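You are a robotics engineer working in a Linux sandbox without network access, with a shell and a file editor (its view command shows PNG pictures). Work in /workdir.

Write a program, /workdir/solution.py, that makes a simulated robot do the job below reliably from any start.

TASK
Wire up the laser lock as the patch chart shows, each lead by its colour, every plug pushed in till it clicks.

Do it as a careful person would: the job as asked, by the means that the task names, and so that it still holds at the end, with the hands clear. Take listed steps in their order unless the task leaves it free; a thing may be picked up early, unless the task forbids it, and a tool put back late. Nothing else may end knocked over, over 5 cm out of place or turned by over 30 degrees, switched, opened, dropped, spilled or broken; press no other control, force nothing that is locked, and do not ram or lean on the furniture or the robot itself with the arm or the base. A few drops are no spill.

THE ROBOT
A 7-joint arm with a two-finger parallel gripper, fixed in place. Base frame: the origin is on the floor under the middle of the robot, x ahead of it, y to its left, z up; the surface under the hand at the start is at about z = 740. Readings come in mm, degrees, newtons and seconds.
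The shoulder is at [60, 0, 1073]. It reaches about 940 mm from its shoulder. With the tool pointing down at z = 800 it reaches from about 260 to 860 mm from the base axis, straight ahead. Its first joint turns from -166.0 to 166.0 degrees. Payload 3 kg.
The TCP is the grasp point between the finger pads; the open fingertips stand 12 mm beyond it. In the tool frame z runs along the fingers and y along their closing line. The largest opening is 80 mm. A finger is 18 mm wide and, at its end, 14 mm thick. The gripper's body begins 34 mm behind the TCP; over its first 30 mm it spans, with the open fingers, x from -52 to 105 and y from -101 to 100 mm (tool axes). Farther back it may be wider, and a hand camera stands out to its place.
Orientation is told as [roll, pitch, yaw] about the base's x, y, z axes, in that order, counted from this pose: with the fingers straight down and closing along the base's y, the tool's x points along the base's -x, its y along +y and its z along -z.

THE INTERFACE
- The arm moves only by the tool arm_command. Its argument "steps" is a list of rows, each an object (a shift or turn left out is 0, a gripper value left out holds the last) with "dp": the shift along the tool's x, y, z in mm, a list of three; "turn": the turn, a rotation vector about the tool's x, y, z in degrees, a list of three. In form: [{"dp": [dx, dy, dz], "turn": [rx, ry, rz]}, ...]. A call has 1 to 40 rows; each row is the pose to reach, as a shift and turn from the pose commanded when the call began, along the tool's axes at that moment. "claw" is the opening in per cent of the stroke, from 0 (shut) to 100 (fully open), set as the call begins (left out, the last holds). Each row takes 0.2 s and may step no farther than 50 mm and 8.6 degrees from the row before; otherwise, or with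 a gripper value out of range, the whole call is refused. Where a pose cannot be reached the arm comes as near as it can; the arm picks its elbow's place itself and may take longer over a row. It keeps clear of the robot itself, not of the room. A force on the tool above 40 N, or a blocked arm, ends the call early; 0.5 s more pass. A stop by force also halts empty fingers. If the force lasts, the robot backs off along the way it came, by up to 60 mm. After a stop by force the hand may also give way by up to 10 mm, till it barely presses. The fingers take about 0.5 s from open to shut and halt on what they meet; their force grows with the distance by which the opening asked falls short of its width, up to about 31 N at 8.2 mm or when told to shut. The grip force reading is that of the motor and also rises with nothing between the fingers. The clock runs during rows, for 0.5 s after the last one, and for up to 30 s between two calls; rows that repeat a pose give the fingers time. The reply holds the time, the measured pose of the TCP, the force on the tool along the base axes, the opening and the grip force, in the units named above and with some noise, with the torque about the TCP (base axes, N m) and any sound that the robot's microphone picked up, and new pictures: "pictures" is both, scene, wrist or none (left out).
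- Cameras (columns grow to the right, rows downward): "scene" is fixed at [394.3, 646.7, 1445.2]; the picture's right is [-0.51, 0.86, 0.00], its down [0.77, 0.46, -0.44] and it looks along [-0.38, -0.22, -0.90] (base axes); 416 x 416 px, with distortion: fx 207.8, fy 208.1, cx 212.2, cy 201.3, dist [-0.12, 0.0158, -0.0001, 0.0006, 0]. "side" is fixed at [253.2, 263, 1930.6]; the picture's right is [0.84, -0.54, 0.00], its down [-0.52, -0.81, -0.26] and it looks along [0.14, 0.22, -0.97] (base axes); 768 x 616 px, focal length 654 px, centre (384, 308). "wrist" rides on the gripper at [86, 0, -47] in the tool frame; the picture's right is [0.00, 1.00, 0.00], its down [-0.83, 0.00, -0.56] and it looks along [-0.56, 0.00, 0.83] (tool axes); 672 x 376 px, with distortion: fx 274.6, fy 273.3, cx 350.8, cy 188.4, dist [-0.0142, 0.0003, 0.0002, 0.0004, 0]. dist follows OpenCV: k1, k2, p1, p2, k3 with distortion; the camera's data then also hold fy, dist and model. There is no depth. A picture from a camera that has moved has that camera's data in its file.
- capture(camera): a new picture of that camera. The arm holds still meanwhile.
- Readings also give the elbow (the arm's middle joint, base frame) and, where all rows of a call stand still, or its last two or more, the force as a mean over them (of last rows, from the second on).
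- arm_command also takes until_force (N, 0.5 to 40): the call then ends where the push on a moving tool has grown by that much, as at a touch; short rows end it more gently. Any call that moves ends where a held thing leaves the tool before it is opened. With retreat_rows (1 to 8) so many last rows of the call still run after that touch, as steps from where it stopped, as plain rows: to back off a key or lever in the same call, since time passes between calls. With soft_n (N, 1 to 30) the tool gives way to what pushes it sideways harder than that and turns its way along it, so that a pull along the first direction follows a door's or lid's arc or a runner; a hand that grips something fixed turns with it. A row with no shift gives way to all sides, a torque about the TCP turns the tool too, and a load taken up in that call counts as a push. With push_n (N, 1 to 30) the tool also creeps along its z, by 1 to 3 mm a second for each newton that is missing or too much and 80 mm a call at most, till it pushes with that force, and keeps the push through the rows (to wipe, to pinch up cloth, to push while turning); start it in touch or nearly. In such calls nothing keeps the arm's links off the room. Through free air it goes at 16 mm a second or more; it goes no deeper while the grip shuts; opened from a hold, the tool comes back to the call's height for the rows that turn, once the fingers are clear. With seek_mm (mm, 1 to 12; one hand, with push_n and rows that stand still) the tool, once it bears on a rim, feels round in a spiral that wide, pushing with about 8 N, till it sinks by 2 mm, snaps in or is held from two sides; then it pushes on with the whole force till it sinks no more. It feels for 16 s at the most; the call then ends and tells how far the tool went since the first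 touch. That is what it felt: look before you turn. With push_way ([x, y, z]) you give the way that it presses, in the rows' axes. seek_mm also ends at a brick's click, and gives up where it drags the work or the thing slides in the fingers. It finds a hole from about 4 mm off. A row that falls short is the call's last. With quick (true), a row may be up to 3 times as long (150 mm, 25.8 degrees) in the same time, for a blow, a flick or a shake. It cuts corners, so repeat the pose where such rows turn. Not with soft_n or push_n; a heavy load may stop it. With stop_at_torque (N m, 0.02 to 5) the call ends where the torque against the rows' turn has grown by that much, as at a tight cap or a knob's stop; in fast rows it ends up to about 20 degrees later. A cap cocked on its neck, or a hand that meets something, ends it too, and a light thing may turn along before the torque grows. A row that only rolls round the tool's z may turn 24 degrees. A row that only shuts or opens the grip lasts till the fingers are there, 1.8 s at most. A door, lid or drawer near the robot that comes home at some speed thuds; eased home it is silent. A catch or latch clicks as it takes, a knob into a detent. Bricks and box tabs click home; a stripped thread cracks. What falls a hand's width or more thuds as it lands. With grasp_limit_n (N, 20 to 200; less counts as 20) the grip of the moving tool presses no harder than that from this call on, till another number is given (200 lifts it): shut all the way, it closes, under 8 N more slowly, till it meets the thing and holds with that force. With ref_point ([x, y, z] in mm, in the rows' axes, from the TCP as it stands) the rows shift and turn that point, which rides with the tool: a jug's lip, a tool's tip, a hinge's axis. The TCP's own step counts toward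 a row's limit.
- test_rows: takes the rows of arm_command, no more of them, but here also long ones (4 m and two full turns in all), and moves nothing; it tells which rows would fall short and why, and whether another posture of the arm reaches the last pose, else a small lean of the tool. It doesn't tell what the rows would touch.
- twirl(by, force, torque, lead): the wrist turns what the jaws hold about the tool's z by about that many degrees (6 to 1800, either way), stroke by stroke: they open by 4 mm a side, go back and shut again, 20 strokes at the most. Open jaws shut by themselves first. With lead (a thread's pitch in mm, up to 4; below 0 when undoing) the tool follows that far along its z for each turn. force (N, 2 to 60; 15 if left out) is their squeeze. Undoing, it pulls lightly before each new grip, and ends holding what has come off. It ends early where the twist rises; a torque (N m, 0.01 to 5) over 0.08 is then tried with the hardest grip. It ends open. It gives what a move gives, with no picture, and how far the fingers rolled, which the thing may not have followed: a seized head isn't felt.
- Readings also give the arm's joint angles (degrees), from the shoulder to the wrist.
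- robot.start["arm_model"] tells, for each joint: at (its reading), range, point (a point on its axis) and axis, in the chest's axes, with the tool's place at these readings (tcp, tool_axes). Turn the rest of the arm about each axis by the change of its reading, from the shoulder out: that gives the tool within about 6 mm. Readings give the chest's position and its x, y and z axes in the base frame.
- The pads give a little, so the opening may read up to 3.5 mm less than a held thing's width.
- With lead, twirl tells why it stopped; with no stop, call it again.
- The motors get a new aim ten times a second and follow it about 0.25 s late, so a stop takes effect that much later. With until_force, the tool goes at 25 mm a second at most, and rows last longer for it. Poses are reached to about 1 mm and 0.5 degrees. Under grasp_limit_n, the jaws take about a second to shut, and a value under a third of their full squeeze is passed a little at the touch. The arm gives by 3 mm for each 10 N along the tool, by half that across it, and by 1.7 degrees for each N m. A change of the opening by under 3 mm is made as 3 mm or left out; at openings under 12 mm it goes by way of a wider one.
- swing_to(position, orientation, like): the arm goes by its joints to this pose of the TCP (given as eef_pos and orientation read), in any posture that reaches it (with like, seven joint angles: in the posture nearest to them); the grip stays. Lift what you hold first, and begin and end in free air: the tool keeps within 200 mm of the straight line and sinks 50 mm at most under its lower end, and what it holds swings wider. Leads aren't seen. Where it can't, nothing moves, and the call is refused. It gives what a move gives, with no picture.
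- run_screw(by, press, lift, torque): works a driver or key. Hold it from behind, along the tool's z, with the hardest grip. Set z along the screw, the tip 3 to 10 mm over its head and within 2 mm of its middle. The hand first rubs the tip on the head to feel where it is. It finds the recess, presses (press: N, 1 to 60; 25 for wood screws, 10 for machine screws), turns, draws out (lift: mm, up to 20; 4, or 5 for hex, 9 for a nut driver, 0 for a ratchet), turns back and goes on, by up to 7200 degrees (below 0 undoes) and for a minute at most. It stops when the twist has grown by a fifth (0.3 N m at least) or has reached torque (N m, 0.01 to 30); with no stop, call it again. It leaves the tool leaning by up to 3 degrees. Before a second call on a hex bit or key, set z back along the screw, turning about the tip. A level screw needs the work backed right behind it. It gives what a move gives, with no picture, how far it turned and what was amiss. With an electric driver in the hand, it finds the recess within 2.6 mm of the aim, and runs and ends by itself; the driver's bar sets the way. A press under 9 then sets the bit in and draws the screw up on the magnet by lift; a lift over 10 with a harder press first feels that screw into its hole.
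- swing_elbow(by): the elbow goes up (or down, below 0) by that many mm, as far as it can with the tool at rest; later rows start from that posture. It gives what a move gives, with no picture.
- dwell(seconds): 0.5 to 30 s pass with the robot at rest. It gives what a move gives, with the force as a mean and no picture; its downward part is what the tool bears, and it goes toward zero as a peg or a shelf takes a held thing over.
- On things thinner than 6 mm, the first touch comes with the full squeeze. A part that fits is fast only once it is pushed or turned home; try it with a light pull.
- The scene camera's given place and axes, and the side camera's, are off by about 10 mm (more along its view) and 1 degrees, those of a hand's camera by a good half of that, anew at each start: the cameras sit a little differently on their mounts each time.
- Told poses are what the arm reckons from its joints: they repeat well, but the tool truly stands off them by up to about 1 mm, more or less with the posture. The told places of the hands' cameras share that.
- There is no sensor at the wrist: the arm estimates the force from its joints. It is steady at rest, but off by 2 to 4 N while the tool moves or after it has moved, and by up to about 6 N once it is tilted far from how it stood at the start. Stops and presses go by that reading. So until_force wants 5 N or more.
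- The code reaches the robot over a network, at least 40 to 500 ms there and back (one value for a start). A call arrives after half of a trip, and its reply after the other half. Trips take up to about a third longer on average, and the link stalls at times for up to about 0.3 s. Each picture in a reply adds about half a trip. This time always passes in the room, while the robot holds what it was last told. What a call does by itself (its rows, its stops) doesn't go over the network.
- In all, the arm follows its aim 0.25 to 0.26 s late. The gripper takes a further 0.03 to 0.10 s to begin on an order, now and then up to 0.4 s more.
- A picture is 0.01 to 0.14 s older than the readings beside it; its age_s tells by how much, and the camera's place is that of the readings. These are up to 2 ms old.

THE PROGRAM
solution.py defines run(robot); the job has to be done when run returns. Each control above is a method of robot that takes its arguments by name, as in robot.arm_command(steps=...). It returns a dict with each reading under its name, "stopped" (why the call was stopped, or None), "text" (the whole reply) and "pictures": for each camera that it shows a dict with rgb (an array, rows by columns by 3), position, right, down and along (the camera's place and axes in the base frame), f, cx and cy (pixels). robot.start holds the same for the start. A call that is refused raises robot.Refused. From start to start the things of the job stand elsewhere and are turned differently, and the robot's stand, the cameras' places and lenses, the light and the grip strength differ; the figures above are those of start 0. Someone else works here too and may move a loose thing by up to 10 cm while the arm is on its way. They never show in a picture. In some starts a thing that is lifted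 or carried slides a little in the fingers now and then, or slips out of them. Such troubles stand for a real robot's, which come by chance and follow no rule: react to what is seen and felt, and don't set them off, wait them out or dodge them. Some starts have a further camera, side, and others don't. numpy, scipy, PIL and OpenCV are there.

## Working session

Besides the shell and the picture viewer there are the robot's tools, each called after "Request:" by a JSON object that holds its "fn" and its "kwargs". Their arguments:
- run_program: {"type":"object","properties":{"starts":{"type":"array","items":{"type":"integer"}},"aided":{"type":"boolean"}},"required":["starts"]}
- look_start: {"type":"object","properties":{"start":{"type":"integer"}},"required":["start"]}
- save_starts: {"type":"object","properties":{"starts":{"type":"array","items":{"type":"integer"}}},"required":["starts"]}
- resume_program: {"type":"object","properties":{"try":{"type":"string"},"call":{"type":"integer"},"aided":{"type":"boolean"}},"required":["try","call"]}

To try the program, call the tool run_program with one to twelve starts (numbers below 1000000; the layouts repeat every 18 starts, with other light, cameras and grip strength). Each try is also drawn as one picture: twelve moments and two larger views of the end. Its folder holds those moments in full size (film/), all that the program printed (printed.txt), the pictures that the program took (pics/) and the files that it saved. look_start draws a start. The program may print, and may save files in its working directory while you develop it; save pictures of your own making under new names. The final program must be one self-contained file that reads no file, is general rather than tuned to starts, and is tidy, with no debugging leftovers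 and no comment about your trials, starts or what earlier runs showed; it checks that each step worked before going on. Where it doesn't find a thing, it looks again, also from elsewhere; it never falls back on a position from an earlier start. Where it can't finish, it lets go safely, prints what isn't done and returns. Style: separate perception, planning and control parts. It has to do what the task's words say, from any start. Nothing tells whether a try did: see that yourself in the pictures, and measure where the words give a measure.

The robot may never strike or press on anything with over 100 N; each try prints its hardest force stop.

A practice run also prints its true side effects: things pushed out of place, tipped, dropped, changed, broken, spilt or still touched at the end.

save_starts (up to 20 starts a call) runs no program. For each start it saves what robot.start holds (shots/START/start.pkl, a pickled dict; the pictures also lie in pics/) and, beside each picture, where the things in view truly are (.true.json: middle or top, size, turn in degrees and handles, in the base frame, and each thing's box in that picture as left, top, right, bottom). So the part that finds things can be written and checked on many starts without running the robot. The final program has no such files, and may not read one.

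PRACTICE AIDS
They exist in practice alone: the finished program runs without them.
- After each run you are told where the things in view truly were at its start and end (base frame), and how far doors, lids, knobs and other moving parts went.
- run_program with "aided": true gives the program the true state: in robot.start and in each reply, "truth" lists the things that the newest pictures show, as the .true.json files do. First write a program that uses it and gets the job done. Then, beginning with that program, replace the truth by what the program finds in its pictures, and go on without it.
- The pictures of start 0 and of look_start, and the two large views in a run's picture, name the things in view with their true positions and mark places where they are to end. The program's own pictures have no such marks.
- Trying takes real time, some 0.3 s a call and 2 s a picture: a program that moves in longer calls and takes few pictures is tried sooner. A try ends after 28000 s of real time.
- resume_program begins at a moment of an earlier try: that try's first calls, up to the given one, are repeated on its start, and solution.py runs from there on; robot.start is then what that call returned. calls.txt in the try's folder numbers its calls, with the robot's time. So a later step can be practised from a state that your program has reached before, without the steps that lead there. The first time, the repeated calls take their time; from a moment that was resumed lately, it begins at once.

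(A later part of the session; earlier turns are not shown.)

```bash
cd /workdir && cat src/20_plugs.py src/50_arm.py
```

```text
# ======================================================================================
# Perception: plugs and cords
# ======================================================================================

Plug = namedtuple("Plug", "colour at yaw pitch quality")

TABLE = np.array([[-260, -290], [940, 70]], float)      # the part of the table that is searched
# Colours against the table: hue and strength of (red - green, yellow - blue) in logarithms, and the hue's leeway.
HUES = {"red": (22, 1.1, 20), "orange": (61, 1.1, 14), "yellow": (89, 1.05, 14),
        "green": (182, 0.8, 30), "blue": (242, 1.2, 24), "purple": (303, 0.85, 26)}


def ramp(values, low, high):
    return np.clip((values - low) / (high - low), 0, 1)


def colour_maps(contrast):
    """How much each pixel is of each lead's colour, and last of anything but table, from its log contrast."""
    red, green, blue = cv2.split(contrast)
    strength, hue = cv2.cartToPolar(red - green, (red + green) / 2 - blue, angleInDegrees=True)
    maps = {name: ramp(strength, 0.25 * full, 0.65 * full) * ramp(np.abs(near_angle(hue - own, 0)), leeway + 4, leeway - 4)
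            for name, (own, full, leeway) in HUES.items()}
    maps["white"] = (ramp(1.6 * blue - 0.3 * (red + green), 0.14, 0.38) * ramp(np.minimum(red, green), -0.3, -0.08)
                     * ramp(strength, 0.6, 0.45))
    maps["black"] = ramp(red + green + blue, -1.2, -2.5) * ramp(strength, 0.7, 0.5)
    return np.stack([maps[name] for name in COLOURS] + [ramp(np.linalg.norm(contrast, axis=2), 0.2, 0.55)])


def plug_probes():
    """Points on and round a plug that tell whether it is there.

    Each is: along the axis, across it, toward the camera, which way that last part counts
    (0 toward the camera, -1 and 1 so that it lies outermost to the rear or front), weight of
    the lead's colour, weight of anything but table.
    """
    probes = []
    for along, across, radius, side, own, other in (
            ((-14.5, -11, -8, -5, -1.5), (0, 2.8, 5.4), PLUG_R, 0, 1.0, 0),     # body
            ((-14.5,), (3, 5.2), PLUG_R, -1, 1.0, 0),
            ((-14, -10, -6, -2), (7.7, 9.3), 0, 0, -0.8, 0),                    # beside it
            ((-17.5, -19.5), (5, 6.2), PLUG_R, -1, -0.8, 0),                    # behind it
            ((-18, -21, -24, -27), (0, 1.3), 0, 0, 0.6, 0),                     # boot
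            ((-23, -27), (4.6,), PLUG_R, -1, -0.4, 0),
            ((1.5, 4), (0, 2.5, 4.6), 6, 0, -0.8, 0),                           # sleeve
            ((2.5, 6.5, 10.5), (0, 4.2), SLEEVE[2], 1, 0, 0.5),
            ((3, 6.5, 10), (7.5,), 0, 0, 0, -0.3),
            ((14, 17, 20.5), (0, 1.2), 0, 0, 0, 0.4),                           # pin
            ((15, 18, 21), (4.6,), SLEEVE[2], 1, 0, -0.35),
            ((25, 28), (0, 1.5), 3, 1, -0.3, -0.3)):
        probes += [[s, y, np.sqrt(max(radius ** 2 - y ** 2, 0)), side, own, other]
                   for s in along for y in {*across, *(-y for y in across)}]
    return np.array(probes)


PROBES = plug_probes()


def plug_balls(at, yaw, pitch=0.0):
    """A plug as a row of balls: middle and radius."""
    along, radius = np.array([[-21, -12, -8, -4, 3, 8, 14, 20], [3.2, 6.8, 6.5, 6.5, 5.8, 5.8, 2.5, 2.5]])
    return np.c_[at + along[:, None] * heading(yaw, pitch), radius]


def seated_plug(socket):
    return socket - [0, SEATED, 0]


class TableView:
    """A hand camera's picture of the table, as maps of the leads' colours."""

    CELL = 2.0

    def __init__(self, view, hand, opening, filled_sockets):
        self.view = view
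        columns, rows = ((TABLE[1] - TABLE[0]) / self.CELL).astype(int)
        self.floor = grid([*TABLE[0], 3], [self.CELL, 0, 0], [0, self.CELL, 0], columns, rows)
        hidden = self._hidden_pixels(hand, opening, filled_sockets)
        self.seen = view.shows(self.floor, 1) & (view.sample(self.floor, hidden) == 0) & ~self._behind_boxes()

        top = np.log(blur(view.sample(self.floor).astype(np.float32), 0.7) + 4)
        self.seen &= self._table_top(top)
        self.ground = self._bare_table(top)

        height, width = hidden.shape
        coarse = grid([1.5, 1.5], [4, 0], [0, 4], width // 4, height // 4)
        cells = (view.at_level(coarse, 3)[:, :2] - TABLE[0]) / self.CELL
        cells = cv2.resize(cells.reshape(coarse.shape).astype(np.float32), (width, height))
        ground = cv2.remap(self.ground, cells, None, cv2.INTER_LINEAR)
        self.usable = (cv2.remap(self.seen.astype(np.uint8), cells, None, cv2.INTER_NEAREST) > 0) & (hidden == 0)
        self.maps = colour_maps(np.log(blur(view.rgb.astype(np.float32), 0.6) + 4) - ground) * self.usable

    def _hidden_pixels(self, hand, opening, filled_sockets):
        """The fingers and the plugs that are already in."""
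        hidden = np.zeros(self.view.rgb.shape[:2], np.uint8)
        corners = np.array(np.meshgrid(*[[0, 1]] * 3)).reshape(3, -1).T
        solids = [hand[:3] + (low - 1 + corners * (high - low + 2)) @ hand_axes(hand).T
                  for low, high in hand_parts(opening)[6:]]
        solids += [socket + [-8, -34, -8] + corners * [16, 34, 16] for socket in filled_sockets]
        for solid in solids:
            pixels = self.view.project(solid)
            pixels = pixels[(pixels != -100).any(axis=1)]
            if len(pixels) > 2:
                cv2.fillConvexPoly(hidden, cv2.convexHull(pixels.astype(np.int32)), 255)
        return hidden

    def _behind_boxes(self):
        bounds = (BOXES[:, None, None] - self.view.eye) / (self.floor - self.view.eye + 1e-9)
        enters, leaves = bounds.min(axis=0).max(axis=-1), bounds.max(axis=0).min(axis=-1)
        return (enters < leaves) & (enters < 1) & (leaves > 0)

    def _table_top(self, top):
        """The cells within the outline of all that has the table's tint."""
        middle = self.seen & (np.abs(self.floor[..., 1] + 130) < 125)
        outline = np.zeros(self.seen.shape, np.uint8)
        if middle.any():
            contrast = top - np.median(top[middle], axis=0)
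            light = contrast.mean(axis=2)
            alike = self.seen & (light > -1.1) & (np.linalg.norm(contrast - light[..., None], axis=2) < 0.2)
            alike = cv2.morphologyEx(alike.astype(np.uint8), cv2.MORPH_OPEN, np.ones((7, 7)))
            _, labels = cv2.connectedComponents(alike)
            inner = np.isin(labels, labels[middle & (labels > 0)])
            if inner.any():
                cv2.fillConvexPoly(outline, cv2.convexHull(cv2.findNonZero(inner.astype(np.uint8))), 1)
        inside = (np.abs(self.floor[..., 0] - 340) < 570) & (self.floor[..., 1] > -250)
        return (cv2.erode(outline, np.ones((5, 5))) > 0) | inside

    def _bare_table(self, top):
        """The table as it would look without the leads: local medians of its brightness and of its tint."""
        code = np.array([[80, 0, 0], [-80, 45, -80], [0, 0, 80]], np.float32)
        offset = np.array([128, 0, 128], np.float32)
        coded = np.clip(top @ code + offset + 0.5, 0, 255).astype(np.uint8)
        # Unseen cells are made half lowest and half highest, which leaves a median as it is.
        coded[~self.seen] = (np.indices(self.seen.shape).sum(axis=0) % 2 * 255)[~self.seen, None]
        return (cv2.medianBlur(coded, 27) - offset) @ np.linalg.inv(code)

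    def top_map(self, colour):
        """One colour's map on the grid of the table."""
        return self.view.sample(self.floor, self.maps[COLOURS.index(colour)]) * self.seen

    def candidates(self, colour):
        """Places, not seen too much aslant, where a colour is thicker than a cord."""
        thick = blur(self.top_map(colour), 4 / self.CELL)
        peaks = (thick == cv2.dilate(thick, np.ones((9, 9)))) & (thick > 0.45)
        peaks &= np.linalg.norm(self.floor[..., :2] - self.view.eye[:2], axis=2) < 1.75 * self.view.eye[2]
        spots = self.floor[peaks][np.argsort(-thick[peaks])[:6]]
        return self.view.at_level(self.view.project(spots), PLUG_R) if len(spots) else spots

    def cord(self, colour):
        """Points of the table that a lead covers, without the specks that the plugs' metal mirrors."""
        _, labels, stats, _ = cv2.connectedComponentsWithStats((self.top_map(colour) > 0.5).astype(np.uint8))
        long = np.hypot(stats[:, cv2.CC_STAT_WIDTH], stats[:, cv2.CC_STAT_HEIGHT]) > 42 / self.CELL
        return self.floor[long[labels] & (labels > 0)][:, :2]

    def match(self, colour, poses):
        return plug_match(self.view, self.maps, colour, poses)


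def plug_match(view, maps, colour, poses):
    """How well (at best about 1) plugs at these [u, v, h, yaw, pitch] agree with a view's colour maps."""
    axis = heading(poses[:, 3], poses[:, 4]).T
    to_eye = view.eye - poses[:, :3]
    ahead = (to_eye * axis).sum(axis=1, keepdims=True)
    facing = to_eye - ahead * axis
    facing /= np.linalg.norm(facing, axis=1, keepdims=True)
    along, across, out, side, own, other = PROBES.T
    out = out * np.where(side == 0, 1, -side * np.sign(ahead))
    points = (poses[:, None, :3] + along[:, None] * axis[:, None] + out[..., None] * facing[:, None]
              + across[:, None] * np.cross(axis, facing)[:, None])
    if colour in ("white", "black"):            # the metal mirrors both
        own = np.where((along > 0) & (along < 12), 0.3 * own, own)
    score = view.sample(points, maps[COLOURS.index(colour)]) @ own + view.sample(points, maps[-1]) @ other
    return score / (np.maximum(own, 0).sum() + np.maximum(other, 0).sum())


def climb(score, start, steps, rounds=7):
    """Climb a score, which takes rows of values, on ever finer grids; a step of 0 holds a value."""
    moves = np.unique(np.array(np.meshgrid(*[(-step, 0, step) for step in steps])).reshape(len(steps), -1).T, axis=0)
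    best, scale = np.array(start, float), 1.0
    for _ in range(rounds):
        scores = score(best + scale * moves)
        best, scale = best + scale * moves[scores.argmax()], scale * 0.68
    return best, scores.max()


def find_plugs(table_view, colour):
    """The plugs of one colour that lie in a view."""
    plugs = []
    for spot in table_view.candidates(colour):
        starts = np.array([[*(spot + ahead * heading(yaw)), yaw, 0] for yaw in range(0, 360, 15) for ahead in (4, 8, 12)])
        scores = table_view.match(colour, starts)
        first = starts[scores.argmax()]
        second = starts[np.where(np.abs(near_angle(starts[:, 3] - first[3], 0)) > 80, scores, -1).argmax()]
        pose, quality = max((climb(lambda poses: table_view.match(colour, poses), start, (2, 2, 0, 7, 0))
                             for start in (first, second)), key=lambda fit: fit[1])
        ends = pose[:3] + np.outer([-24, 20], heading(pose[3]))
        if quality > 0.5 and table_view.view.shows(ends).all():
            plugs.append(Plug(colour, pose[:3], pose[3], 0.0, quality))
    return plugs


def distinct(plugs):
    """The best of several sightings of each plug, and at most two plugs of a colour."""
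    kept = []
    for plug in sorted(plugs, key=lambda plug: -plug.quality):
        apart = all(np.linalg.norm(plug.at - other.at) > (28 if other.colour == plug.colour else 12) for other in kept)
        if apart and sum(other.colour == plug.colour for other in kept) < 2:
            kept.append(plug)
    return kept


def measure_plug(table_views, plug):
    """A plug's place, height and pitch from close views at different angles."""
    def score(poses):
        lying = ((poses[:, 2] - PLUG_R) / 3) ** 2 + (poses[:, 4] / 6) ** 2
        return np.mean([view.match(plug.colour, poses) for view in table_views], axis=0) - 0.02 * np.log1p(lying)

    rays = (plug.at - table_views[0].view.eye) / (plug.at - table_views[0].view.eye)[2]
    pose, _ = max((climb(score, [*(plug.at + rays * rise), plug.yaw, 0], (1, 1, 0.8, 3, 3), 9) for rise in (0, 3.5, 8)),
                  key=lambda fit: fit[1])
    quality = min(view.match(plug.colour, pose[None])[0] for view in table_views)
    return Plug(plug.colour, pose[:3], pose[3], pose[4], quality)


# ======================================================================================
# Control: the arm
# ======================================================================================

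class Trouble(Exception):
    """A step did not work out; the caller looks again and tries something else."""


class Arm:
    """Moves the hand through poses given in a frame."""

    SAFE_H = 250

    def __init__(self, robot):
        self.robot, self.reply, self.opening = robot, robot.start, 80.0
        self.frame = self.kinematics = self.pose = None
        self.pops = 0                           # how often a plug was heard coming out of a socket
        self.use_frame(Frame())

    def use_frame(self, frame):
        self.frame, self.kinematics = frame, Kinematics(self.robot.start, frame)
        self.pose = self._measured(90)
        self.pose[3] = self.kinematics.wrist_yaw(self.pose[3], self.pose)

    def _measured(self, yaw):
        axes = Rotation.from_euler("xyz", self.reply["orientation"], degrees=True).as_matrix() @ FINGERS_DOWN
        return hand_pose(self.frame.local(self.reply["eef_pos"]), self.frame.axes.T @ axes, yaw)

    @property
    def joints(self):
        return np.array(self.reply["joint angles"], float)

    @property
    def width(self):
        return self.reply["width"]

    @property
    def force(self):
        return np.array(self.reply["contact_force"]) @ self.frame.axes

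    @property
    def holding(self):
        """Whether the fingers are shut on something as thick as a plug."""
        return self.opening == 0 and 9 < self.width < 13.6

    def heard(self, sound):
        return sound in str(self.reply.get("heard"))

    def picture(self):
        """A picture from the hand camera, once the hand has come to rest."""
        self.move(self.pose, pictures="wrist")
        return self.reply["pictures"]["wrist"]

    def _settle(self, reply, goal, slack=5.0):
        """Note where a call has left the hand; tell whether that is its goal."""
        self.reply = reply
        self.pose = self._measured((goal[3] + self.pose[3]) / 2 if reply["stopped"] else goal[3])
        self.pops += str(reply.get("heard")).count("pop")
        miss = self.pose - goal
        return not reply["stopped"] and np.linalg.norm(miss[:3]) < slack and np.abs(miss[3:]).max() < 0.6 * slack

    def _rows(self, poses):
        axes = hand_axes(self.pose)
        turns = Rotation.from_matrix(axes.T @ hand_axes(poses)).as_rotvec(degrees=True)
        for before, turn in zip(turns, turns[1:]):
            if np.linalg.norm(turn - before) > 180:         # go on past half a turn, not back the other way
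                turn *= 1 - 360 / np.linalg.norm(turn)
        return [{"dp": shift.tolist(), "turn": turn.tolist()} for shift, turn in zip((poses[:, :3] - self.pose[:3]) @ axes, turns)]

    def shortfall(self, *corners):
        """The first pose along this path that the arm would fall short of, or None; nothing moves."""
        poses = np.vstack([spread(leg, 200, 50) for leg in zip([self.pose, *corners], corners)])[:40]
        short = re.search(r"short: row (\d+)", self.robot.test_rows(steps=self._rows(poses))["text"])
        return short and poses[int(short[1]) - 1]

    def move(self, *corners, step=40.0, turn=7.0, ramp=1, rest=0, opening=None, slack=5.0, **options):
        """Go through these poses and rest for some rows; tell whether the hand arrived."""
        poses = spread([self.pose, *corners], step, turn, ramp)
        poses = np.vstack([poses] + [poses[-1]] * rest)
        if opening is not None:
            self.opening, options["claw"] = opening, opening / 0.8
        while len(poses):
            count = min(40, np.argmax(np.r_[np.abs(poses[:, 3] - self.pose[3]) > 165, True]))
            part, poses = poses[:count], poses[count:]
            if not self._settle(self.robot.arm_command(steps=self._rows(part), **options), part[-1], slack):
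                return False
        return True

    def grip(self, opening):
        self.move(self.pose, rest=2, opening=opening)

    def swing(self, pose, posture):
        axes = self.frame.axes @ hand_axes(pose) @ FINGERS_DOWN
        try:
            reply = self.robot.swing_to(position=self.frame.base(pose[:3]).tolist(), like=posture.tolist(),
                                        orientation=Rotation.from_matrix(axes).as_euler("xyz", degrees=True).tolist())
        except self.robot.Refused:
            return False
        return self._settle(reply, pose)

    def _swing_is_clear(self, posture):
        tcp, axes, _, _ = self.kinematics.forward(np.linspace(self.joints, posture, 24))
        return room_to_boxes(tcp, axes, self.opening) > 25 and room_to_table(tcp, axes, self.opening) > 65

    def travel(self, pose, posture=None):
        """Bring the empty hand to a pose in free air, over the top where the direct swing isn't clear."""
        if posture is None:
            posture, ease = self.kinematics.best_posture([pose, pose], self.joints)
            if ease < 2:
                raise Trouble("a pose is out of reach")
        if self._swing_is_clear(posture) and self.swing(pose, posture):
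            return
        above = at_height(pose, max(pose[2], self.SAFE_H))
        posture = self.kinematics.follow(posture[None], spread([pose, above]))[0][0]
        self.move(at_height(self.pose, max(self.pose[2], self.SAFE_H)))
        if not (self._swing_is_clear(posture) and self.swing(above, posture)):
            middle = np.array([*(self.kinematics.shoulder[:2] + [0, 400]), 350, 90, 0, 0])
            if not (self.swing(middle, self.kinematics.best_posture([middle, middle])[0]) and self.swing(above, posture)):
                raise Trouble("the arm found no way to a pose")
        if pose[2] < above[2] and not self.move(pose):
            raise Trouble("the arm fell short of a pose")
```

```bash
cd /workdir && cat src/30_kin.py src/10_camera.py; cat devtail.py; cat build.sh; cat t37.py t13.py
```

```text
# ======================================================================================
# Planning: reach and clearance
# ======================================================================================

class Kinematics:
    """The arm's model in a frame, for many postures at once."""

    MAST = np.array([-160.0, 165.0, 0.0])       # the post on the robot's stand, in the base frame
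    BERTHS = np.array([[110] * 6, [115] * 6, np.linspace(132, 88, 6), [88] * 6])    # from it, along each link

    def __init__(self, start, frame):
        model, chest = start["arm_model"], np.array(start["chest position"])
        self.zero, self.limits = np.array(model["at"]), np.array(model["range"]).T
        self.points = frame.local(np.array(model["point"]) + chest)
        self.axes = np.array(model["axis"]) @ frame.axes
        self.axes /= np.linalg.norm(self.axes, axis=1, keepdims=True)
        self.crosses = np.cross(np.eye(3), self.axes[:, None])
        self.tcp = frame.local(np.array(model["tcp"]) + chest)
        self.tool = frame.axes.T @ orthonormal(np.array(model["tool_axes"]).T)
        self.shoulder, self.mast, self.yaw = self.points[0], frame.local(self.MAST), frame.yaw

    def forward(self, q):
        """TCP, tool axes, joint points and joint axes for rows of joint angles."""
        angles = np.radians(q - self.zero)[..., None, None]
        turns = np.eye(3) + np.sin(angles) * self.crosses + (1 - np.cos(angles)) * (self.crosses @ self.crosses)
        turn, shift = np.tile(np.eye(3), (len(q), 1, 1)), np.zeros((len(q), 3))
        points, axes = np.zeros((2, len(q), 7, 3))
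        for i in range(7):
            points[:, i], axes[:, i] = turn @ self.points[i] + shift, turn @ self.axes[i]
            turn = turn @ turns[:, i]
            shift = points[:, i] - turn @ self.points[i]
        return turn @ self.tcp + shift, turn @ self.tool, points, axes

    def _step(self, q, position, tool, freedom=np.ones(7)):
        """One least-motion step toward a pose, and how far off (about mm) the arm was before it."""
        tcp, axes_now, points, axes = self.forward(q)
        error = np.c_[(position - tcp) / 1000, Rotation.from_matrix(tool @ axes_now.transpose(0, 2, 1)).as_rotvec()]
        jacobian = np.concatenate([np.cross(axes, tcp[:, None] - points) / 1000, axes], axis=2)
        freedom, move = np.tile(freedom, (len(q), 1)), np.zeros(q.shape)
        for _ in range(2):                      # the other joints make up for one that reaches its stop
            weighted, rest = jacobian * freedom[..., None], error - (np.radians(move)[..., None] * jacobian).sum(axis=1)
            pull = np.linalg.solve(jacobian.transpose(0, 2, 1) @ weighted + 2e-5 * np.eye(6), rest[..., None])
            move += np.degrees(weighted @ pull)[..., 0]
            move /= np.maximum(1, np.abs(move).max(axis=1, keepdims=True) / 25)
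            reached = np.clip(q + move, self.limits[0] + 3, self.limits[1] - 3)
            stopped = reached != q + move
            if not stopped.any():
                break
            freedom, move = freedom * ~stopped, (reached - q) * stopped
        return reached, np.linalg.norm(error * [1000, 1000, 1000, 200, 200, 200], axis=1)

    def azimuth(self, point):
        return near_angle(bearing(point[:2] - self.shoulder[:2]), 90)

    def wrist_yaw(self, yaw, point):
        """This heading at this point, wound the way the last joint can take it."""
        return near_angle(yaw, self.azimuth(point) + 45)

    def postures(self, pose):
        """Postures for a pose, with the elbow swung to different sides."""
        q = np.array([[0, lift, swing, 135, 0, 40, 0] for lift, swings in ((25, range(-90, 91, 15)), (-25, range(60, 136, 25)))
                      for swing in swings], float)
        tcp, axes, _, _ = self.forward(q)
        bearings = np.array([bearing(vector) for vector in (tcp - self.shoulder) @ Frame(yaw=-self.yaw).axes])
        headings = np.array([bearing(-vector) for vector in axes[:, :, 0] @ Frame(yaw=-self.yaw).axes])
        q[:, 0] = self.azimuth(pose) + self.yaw - bearings
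        q[:, 6] = self.azimuth(pose) - pose[3] + near_angle(headings - bearings, 0)
        tool = hand_axes(pose)
        for _ in range(14):
            q, _ = self._step(q, pose[:3], tool, np.array([1, 1, 0.02, 1, 0.5, 1, 1]))
        return q

    def follow(self, q, poses):
        """Follow poses from each of some postures: the postures at the end, and how easy each run is.

        Ease is the least room in degrees to a joint's end stop; racing joints, missed poses
        and coming close to the mast count against it.
        """
        ease = np.full(len(q), 30.0)
        for pose, tool in zip(poses, hand_axes(poses)):
            before = q
            for _ in range(9):
                q, miss = self._step(q, pose[:3], tool)
                if not ((miss > 0.5) & (ease > 0)).any():
                    break
            racing = np.abs(q - before).max(axis=1) * (1 if pose[2] < 75 else 0.5)
            room = np.minimum(q - self.limits[0], self.limits[1] - q).min(axis=1)
            points = self.forward(q)[2][:, [0, 2, 3, 4, 6], :2]
            links = points[:, :-1, None] + np.diff(points, axis=1)[:, :, None] * np.linspace(0, 1, 6)[:, None]
            to_mast = (np.linalg.norm(links - self.mast[:2], axis=-1) - self.BERTHS).min(axis=(1, 2))
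            ease = np.min([ease, room + 5, 45 - racing, 40 - 20 * miss, to_mast / 2 + 5], axis=0)
        return q, ease

    def best_posture(self, corners, present=None):
        """The posture to start a path in, and its ease."""
        q = self.postures(corners[0])
        _, ease = self.follow(q, np.vstack([corners[0], spread(corners, 50, 10)]))
        cost = np.abs(q[:, 2]) / 15 + np.abs(q[:, 4]) / 15 - np.minimum(ease, 22)
        if present is not None:
            cost += np.abs(q - present).max(axis=1) / 40
        return q[cost.argmin()], ease[cost.argmin()]


def hand_parts(opening):
    """The hand as boxes in the tool's axes."""
    gap = opening / 2
    parts = [[[-22, -101, -60], [22, 101, -35]], [[-32, -104, -105], [32, 104, -50]],   # body
             [[-51, -18, -80], [-20, 18, -45]],                                         # block ahead
             [[20, -23, -90], [96, 23, -40]], [[60, -23, -90], [105, 23, -50]],         # camera behind
             [[-50, -50, -230], [50, 50, -105]]]                                        # wrist
    for thick, z0, z1 in ((14, 2, 12), (17, -8, 2), (26, -35, -8)):                     # fingers
        parts += [[[-9, gap, z0], [9, gap + thick, z1]], [[-9, -gap - thick, z0], [9, -gap, z1]]]
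    return np.array(parts, float)


@lru_cache
def hand_outline(opening):
    """Points along the edges of the hand's parts, in the tool's axes."""
    line = np.linspace(0, 1, 9)
    edges = np.vstack([np.insert(np.tile([a, b], (9, 1)).astype(float), axis, line, axis=1)
                       for axis in range(3) for a in (0, 1) for b in (0, 1)])
    return np.vstack([low + edges * (high - low) for low, high in hand_parts(opening)])


def room_to_boxes(positions, axes, opening):
    """Least distance from the hand at these places to the boxes and to the chart leaning behind them."""
    points = positions[:, None] + hand_outline(opening) @ axes.transpose(0, 2, 1)
    to_chart = np.maximum(points[..., 2] - 450, 0.45 * points[..., 2] - 0.9 * (points[..., 1] - 125))
    to_chart = np.maximum(to_chart, np.abs(points[..., 0] - 348) - 480)
    return min(box_distance(points, BOXES).min(), to_chart.min())


def room_to_table(positions, axes, opening):
    return (positions[:, None, 2] + axes[:, 2] @ hand_outline(opening).T).min()


def room_to_balls(pose, opening, balls):
    """Least distance from the hand to balls, given as rows of middle and radius."""
    if not len(balls):
        return np.inf
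    local = (balls[:, :3] - pose[:3]) @ hand_axes(pose)
    return min((box_distance(local, part) - balls[:, 3]).min() for part in hand_parts(opening))


def camera_pose(eye, target, right):
    """The hand pose that aims its camera from the eye at the target, the picture's right near `right`."""
    along = (target - eye) / np.linalg.norm(target - eye)
    right = right - along * (right @ along)
    right /= np.linalg.norm(right)
    in_tool = orthonormal(np.array([[0, 1, 0], [-0.83, 0, -0.56], [-0.56, 0, 0.83]]).T)
    axes = np.array([right, np.cross(along, right), along]).T @ in_tool.T
    return hand_pose(eye - axes @ [86, 0, -47], axes)


def overhead_pose(kinematics, target, height):
    """A reachable pose that looks at a point of the table as steeply as may be, or None."""
    homeward = -heading(kinematics.azimuth(target))
    for back in (0, 50, 100, 150, 200, 260, 320):
        for right in (heading(180), np.cross(homeward, UP)):
            pose = camera_pose(target + height * UP + back * homeward - [0, 25, 0], target, right)
            if kinematics.best_posture([pose, pose])[1] > 8 and room_to_boxes(pose[None, :3], hand_axes([pose]), 80) > 25:
                return pose
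    return None


def socket_view_poses():
    """Poses that show the sockets from many sides, as the fit of the camera's mount needs."""
    for u in (70, 250, 450, 630):
        for yaw, tilt, roll, reach in ((122, 12, -16, 115), (90, 21, 0, 80), (58, 26, 16, 115)):
            position = [u, 0, 0] - reach * heading(yaw) + (85 + abs(roll)) * UP
            yield np.array([*position, yaw, tilt, roll])


# ======================================================================================
# Perception: cameras and boxes
# ======================================================================================

class View:
    """A picture with its camera's place in a frame; `mount` corrects that place in the camera's axes."""

    def __init__(self, picture, frame, mount=np.zeros(6)):
        told = frame.axes.T @ orthonormal(np.array([picture[k] for k in ("right", "down", "along")]).T)
        self.rgb = picture["rgb"]
        self.eye = frame.local(picture["position"]) + told @ mount[:3]
        self.axes = told @ Rotation.from_rotvec(mount[3:], degrees=True).as_matrix()
        self.lens = np.array([[picture["f"], 0, picture["cx"]],
                              [0, picture.get("fy", picture["f"]), picture["cy"]], [0, 0, 1]])
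        self.dist = np.array(picture.get("dist", np.zeros(5)), float)

    def project(self, points):
        """Pixels of points; those far outside the view come out negative."""
        q = (np.asarray(points, float) - self.eye) @ self.axes
        depth = np.maximum(q[..., 2], 1e-3)
        x, y = q[..., 0] / depth, q[..., 1] / depth
        k1, k2, p1, p2, k3 = self.dist
        r2 = x * x + y * y
        gain = 1 + r2 * (k1 + r2 * (k2 + r2 * k3))
        pixels = np.stack([x * gain + 2 * p1 * x * y + p2 * (r2 + 2 * x * x),
                           y * gain + p1 * (r2 + 2 * y * y) + 2 * p2 * x * y], axis=-1)
        return np.where(r2[..., None] < 5, pixels * self.lens.diagonal()[:2] + self.lens[:2, 2], -100.0)

    def shows(self, points, margin=0):
        pixels = self.project(points)
        return ((pixels >= margin) & (pixels < np.array(self.rgb.shape[1::-1]) - 1 - margin)).all(axis=-1)

    def rays(self, pixels):
        flat = cv2.undistortPoints(np.reshape(pixels, (-1, 1, 2)).astype(float), self.lens, self.dist)[:, 0]
        return np.c_[flat, np.ones(len(flat))] @ self.axes.T

    def at_level(self, pixels, h):
        """The points at height h that these pixels show."""
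        rays = self.rays(pixels)
        return self.eye + rays * ((h - self.eye[2]) / np.minimum(rays[:, 2], -1e-3))[:, None]

    def sample(self, points, image=None):
        """The picture (or an image of its size) at a grid of points."""
        pixels = self.project(points).astype(np.float32)
        return cv2.remap(self.rgb if image is None else image, pixels, None, cv2.INTER_LINEAR)


def grid(corner, across, down, columns, rows):
    x, y = np.meshgrid(np.arange(columns), np.arange(rows))
    return np.asarray(corner, float) + x[..., None] * np.asarray(across) + y[..., None] * np.asarray(down)


def blur(image, sigma):
    return cv2.GaussianBlur(image, (0, 0), sigma)


def detail(image, mask, sigma):
    """An image less its local mean within a mask."""
    return (image - blur(image * mask, sigma) / (blur(mask, sigma) + 1e-6)) * mask


def lid_pattern():
    """Light and dark of the boxes' tops at 1 mm a pixel, with its middle at u = 348, v = 66."""
    pattern, mask = np.zeros((2, 180, 820), np.float32)

    def paint(image, u0, u1, v0, v1, shade):
        image[int(v0 + 24):int(v1 + 24), int(u0 + 62):int(u1 + 62)] = shade

    paint(mask, -33, 729, 2, 131, 1)
    paint(pattern, 343, 353, 0, 133, -0.8)                          # gap between the boxes
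    for box in (0, 390):
        paint(pattern, box - 26, box + 332, 6, 34, 0.25)            # white strip
        paint(pattern, box - 26, box + 332, 34, 57, -0.55)          # blue strip
        for vent in range(box + 21, box + 301, 20):
            paint(pattern, vent, vent + 4, 76, 120, -0.8)
    for u in SOCKET_U:                                              # lettering
        paint(pattern, u - 15, u + 15, 15, 26, -0.1)
    for u, width in ((20, 78), (113, 72), (246, 68), (410, 74), (523, 74), (656, 70)):
        paint(pattern, u - width / 2, u + width / 2, 38, 53, -0.1)
    pattern = detail(blur(pattern, 2.5), mask, 16)
    return pattern / np.sqrt((pattern ** 2).sum() * mask.sum())


def guess_benches(views, table_z):
    """Rough bench frames with their scores, the best first, from the boxes' tops in views of the base frame."""
    size, cell, half = 560, 4.0, 110
    corner = np.array([200 - size * cell / 2, -size * cell / 2, table_z + BOXES[1, 2]])
    points = grid(corner, [cell / 2, 0, 0], [0, cell / 2, 0], 2 * size, 2 * size)
    spectra = []
    for view in views:
        top, seen = (cv2.resize(image.astype(np.float32), (size, size), interpolation=cv2.INTER_AREA)
                     for image in (view.sample(points)[..., :2].mean(axis=2), view.shows(points)))
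        top = detail(np.log(top + 12), (seen > 0.99).astype(np.float32), 4)
        spectra.append(fft.rfft2(top / np.sqrt(blur(top * top, 8) + 0.05 ** 2)))
    pattern, found = lid_pattern(), []
    for yaw in np.arange(-180, 180, 1.5):
        turn = Frame(yaw=yaw).axes
        warp = np.c_[turn[:2, :2].T * cell, [410, 90] - turn[:2, :2].T @ [half * cell, half * cell]]
        kernel = cv2.warpAffine(pattern, warp, (2 * half + 1,) * 2, flags=cv2.INTER_LINEAR | cv2.WARP_INVERSE_MAP)
        kernel = np.conj(fft.rfft2(kernel * cell ** 2, (size, size)))
        for spectrum in spectra:
            match = fft.irfft2(spectrum * kernel, (size, size))
            row, column = np.unravel_index(match.argmax(), match.shape)
            middle = corner[:2] + ((np.array([column, row]) + half) % size + 0.25) * cell
            found.append((match.max(), Frame(np.r_[middle, table_z] - turn @ [348, 66, 0], yaw)))
    guesses = []
    for score, frame in sorted(found, key=lambda item: -item[0]):
        u, v, _ = frame.local([0, 0, 0])
        in_reach = -250 < u < 950 and -900 < v < -350
        if in_reach and all(abs(near_angle(frame.yaw - other.yaw, 0)) > 8 for _, other in guesses):
            guesses.append((score, frame))
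    return guesses[:2]


def socket_holes(view, band):
    """Pixels of the dark round holes that the panels show within `band` mm of the sockets' height."""
    cell, reach = 0.5, 16
    points = grid([-70, 0, SOCKET_H + band + 9], [cell, 0, 0], [0, 0, -cell], 1680, int((2 * band + 18) / cell))
    grey = blur(view.sample(points).astype(np.float32).mean(axis=2), 1)
    y, x = np.mgrid[-reach:reach + 1, -reach:reach + 1] * cell
    r = np.hypot(x, y)
    hole, rim = r < 2.8, (r > 4.3) & (r < 7.5)
    score = cv2.filter2D(np.log(grey + 5), -1, (rim / rim.sum() - hole / hole.sum()).astype(np.float32))
    peaks = (score == cv2.dilate(score, np.ones((31, 31)))) & (score > 0.45)
    found = []
    for row, column in np.argwhere(peaks[reach:-reach, reach:-reach]):
        patch = grey[row:row + 2 * reach + 1, column:column + 2 * reach + 1]
        dark, light = patch[r < 1.5].mean(), np.median(patch[(r > 4) & (r < 5.5)])
        if patch[(r > 5) & (r < 8)].min() < max(0.45 * light, 0.7 * dark + 0.3 * light) or dark > 0.7 * light:
            continue
        weight = np.clip(((dark + light) / 2 - patch) / (light - dark) * 2 + 0.5, 0, 1) * (r < 5)
        offset = np.array([(weight * x).sum(), 0, -(weight * y).sum()]) / weight.sum()
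        found.append(points[row + reach, column + reach] + offset)
    return view.project(np.reshape(found, (-1, 3)))


def match_socket_row(pictures, frame):
    """A calibration that roughly puts the sockets on the holes in these pictures, or None if there is none nearby."""
    holes = [(picture, socket_holes(View(picture, frame), 42)) for picture in pictures]
    best, least = None, 7.0
    for depth, yaw in product(np.arange(-24, 25, 3), np.arange(-4, 4.1, 0.5)):
        mount = np.array([0, 0, depth, 0, 0, 0], float)
        spots = np.vstack([View(picture, frame, mount).at_level(pixels, SOCKET_H)[:, :2]
                           for picture, pixels in holes if len(pixels)] + [np.zeros((0, 2))])
        row = SOCKET_U[:, None] * heading(yaw)[:2]
        shifts = (spots[:, None] - row).reshape(-1, 2)
        for shift in shifts[np.linalg.norm(shifts + row[8] - [SOCKET_U[8], 0], axis=1) < 55]:
            miss = np.linalg.norm(spots[:, None] - shift - row, axis=2).min(axis=1)
            votes = np.exp(-(miss / 5) ** 2).sum()
            if votes > least:
                best, least = Calibration(Frame(frame.base([*shift, 0]), frame.yaw + yaw), mount), votes
    return best


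class Calibration:
    """The bench frame, the sockets' places and the hand camera's mount, fitted to pictures of the sockets."""

    SPREAD = np.array([6, 6, 10, 0.7, 0.7, 0.7, 30, 30, 2, 3, 4, 4, 1])

    def __init__(self, frame, mount):
        self.first_frame, self.pictures = frame, []
        self.values, self.sightings = np.r_[mount, np.zeros(7)], []
        self.mount, self.frame, self.sockets = self._unpack(self.values)

    def _unpack(self, values):
        """Mount (6), shift and turn of the frame (4), shift and turn of the second box (3)."""
        frame = Frame(self.first_frame.base(values[6:9]), self.first_frame.yaw + values[9])
        sockets = np.c_[SOCKET_U, np.zeros(16), np.full(16, SOCKET_H)]
        sockets[8:, 0] += values[10]
        sockets[8:, 1] += values[11] + np.radians(values[12]) * (SOCKET_U[8:] - SOCKET_U[8:].mean())
        return values[:6], frame, sockets

    def _sight(self, picture):
        view = self.view(picture)
        pixels = socket_holes(view, 9)
        if not len(pixels):
            return picture, np.zeros(0, int), np.zeros((0, 2))
        rays = view.rays(pixels)
        miss = np.abs((view.eye[0] - rays[:, 0] * view.eye[1] / rays[:, 1])[:, None] - self.sockets[:, 0])
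        near = miss.min(axis=1) < 10
        return picture, miss.argmin(axis=1)[near], pixels[near]

    def _errors(self, values):
        mount, frame, sockets = self._unpack(values)
        return np.concatenate([(View(picture, frame, mount).project(sockets[which]) - pixels).ravel()
                               for picture, which, pixels in self.sightings] + [0.3 * values / self.SPREAD])

    def _solve(self):
        self.values = least_squares(self._errors, self.values, loss="soft_l1", f_scale=0.3, x_scale=self.SPREAD).x
        self.mount, self.frame, self.sockets = self._unpack(self.values)

    def add(self, pictures):
        self.pictures += pictures
        self.sightings += [self._sight(picture) for picture in pictures]
        self._solve()

    def finish(self):
        """Find the holes anew with the fitted values; tell whether the fit is sound."""
        self.sightings = [self._sight(picture) for picture in self.pictures]
        self._solve()
        errors = np.abs(self._errors(self.values)[:-13])
        return len(errors) > 70 and np.percentile(errors, 75) < 0.8

    def view(self, picture):
        return View(picture, self.frame, self.mount)

    def open_sockets(self, picture):
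        """The sockets whose holes a picture shows."""
        _, which, pixels = self._sight(picture)
        return set(which[np.linalg.norm(self.view(picture).project(self.sockets[which]) - pixels, axis=1) < 4].tolist())




# ---- development wrapper
import pickle as _pk, time as _tm, traceback as _tb
_LOG=[]
def _put(x):
    with open('log.pkl','ab') as f: _pk.dump(x,f)
def _plain(x):
    if isinstance(x,tuple) and hasattr(x,'_fields'): return {'_':type(x).__name__,**{k:_plain(v) for k,v in x._asdict().items()}}
    if isinstance(x,(list,tuple)): return [_plain(v) for v in x]
    return x
def note(tag,val=None): _put(('note',tag,_plain(val)))
def _slim(r):
    r=dict(r); r['pictures']={c:{**p,'rgb':cv2.imencode('.png',p['rgb'],[cv2.IMWRITE_PNG_COMPRESSION,1])[1]} for c,p in (r.get('pictures') or {}).items()}; return r
class _Spy:
    def __init__(s,r): s._r=r; s.start=r.start; s.Refused=r.Refused; s.n=0; _put(('start',_slim(r.start)))
    def __getattr__(s,name):
        def f(**kw):
            s.n+=1
            try: r=getattr(s._r,name)(**kw)
            except s.Refused as e:
                _put(('refused',s.n,name,kw,str(e))); raise
            _put(('call',s.n,name,kw,_slim(r)))
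            if r.get('time_s',0)>CAP: raise SystemError('cap')
            return r
        return f
_run=run
def run(robot):
    global print
    _p=print; t=_tm.time(); last=[]
    def print(*a,**k):
        s=' '.join(str(x) for x in a); _put(('print',s)); last.append(s)
    try: _run(_Spy(robot))
    except SystemError: print('time cap')
    except Exception: print(_tb.format_exc()[-500:])
    for s in last[-TAIL:]: _p(s)
    _p('wall',round(_tm.time()-t),'cpu',round(_tm.process_time()))
TAIL=1; CAP=1400
#!/bin/bash
cd /workdir; cat src/*.py > core.py
if [ "$1" = final ]; then cp core.py solution.py; else cat core.py devtail.py > solution.py; fi
python3 -c "import solution"
# planner state at the survey nearest to call n
from top import *
import time
np.set_printoptions(suppress=True,linewidth=200,precision=0)
def state(pat,n):
    SS,S,F,L=surveys(pat); views,plan=min([s for s in SS if s[0] and s[1]],key=lambda s:abs(s[0][0].n-n))
    P=Planner(Kinematics(L[0][1],F),S); P.filled=set(plan[2]); V=[TableView(v,v.hand,v.opening,S[sorted(P.filled)]) for v in views]
    loose=[c for c in COLOURS if len(P.filled_of(c))<2]
    P.plugs=distinct([p for v in V for c in loose for p in find_plugs(v,c)]); P.cords={c:KDTree(np.vstack([v.cord(c) for v in V])) for c in COLOURS}
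    return P,V
def show(m):
    if m is None: return 'None'
    return f"{type(m).__name__} {m.plug.colour} {m.plug.at[:2]} c{m.cost:.1f} "+(f"{m.socket} {m.far_plug.at[:2] if m.far_plug else ''} {m.posture}" if isinstance(m,Carry) else f"{m.start} o{m.opening} {m.stroke[-1][:2]}")
if __name__=='__main__':
  for pat,n,col in (('016_start150',300,'red'),('016_start149',378,'red'),('016_start157',355,'yellow'),('016_start151',445,'yellow')):
    P,V=state(pat,n); print(pat,[(p.colour,p.at[:2].round().tolist()) for p in P.plugs])
    for c,s,l,far in P._landings(col)[:9]: print('  ',round(c,1),s,far.at[:2],round(P._crowding(far.at,col),1))
    t=time.time(); print(show(P.next_move()),time.time()-t)
# planner dry run on the first survey of logged runs
from top import *
import time,glob
for d in [d for pat in sys.argv[1:] for d in sorted(glob.glob(f'runs/{pat}*'))]:
    st=d[5:]; L=load(st); c=[e[2] for e in L if e[0]=='note' and e[1]=='cal']
    if not c: continue
    o,y,m,S=c[0]
    P=Planner(Kinematics(L[0][1],Frame(o,y)),S); V=[TableView(v,v.hand,v.opening,[]) for v in (shots(st,'survey') if st<'013' else surveys(st)[0][0][0])]
    P.plugs=distinct([p for v in V for c in COLOURS for p in find_plugs(v,c)]); P.cords={c:KDTree(np.vstack([v.cord(c) for v in V])) for c in COLOURS}
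    out=[];t=time.time()
    for _ in range(18):
        m=P.next_move()
        if m is None: break
        if isinstance(m,Rake):
            out.append(f'rake {m.plug.colour}{m.plug.at[:2].round().astype(int).tolist()} o{m.opening} c{m.cost:.0f}'); sh=m.stroke[1][:3]-m.start[:3]; sh[2]=0; P.note_setback('rake',m.plug)
            P.plugs=[p if p is not m.plug else p._replace(at=p.at+sh,yaw=p.yaw-25*np.sign(heading(p.yaw)[0])) for p in P.plugs]
        elif m.socket is None:
            P.note_setback('turn',m.plug)
            out.append(f'turn {m.plug.colour}@{m.far_plug.at[:2]}'); P.plugs=[p for p in P.plugs if p.colour!=m.plug.colour]+[m.far_plug,m.far_plug._replace(at=m.far_plug.at+[330,0,0],yaw=0)]
        else:
            out.append(f'{m.plug.colour}>{m.socket}@{m.far_plug.at[0]:.0f},{m.far_plug.at[1]:.0f} c{m.cost:.1f}'); P.filled|=set(PAIRS[m.plug.colour]); P.plugs=[p for p in P.plugs if p.colour!=m.plug.colour]; P.cords[m.plug.colour]=KDTree(np.zeros((0,2)))
    print(st,len(P.filled),round(time.time()-t,1),{k:int(v) for k,v in P.leans.items() if v},[int(r) for r in P.rolls if r],'; '.join(out))
```

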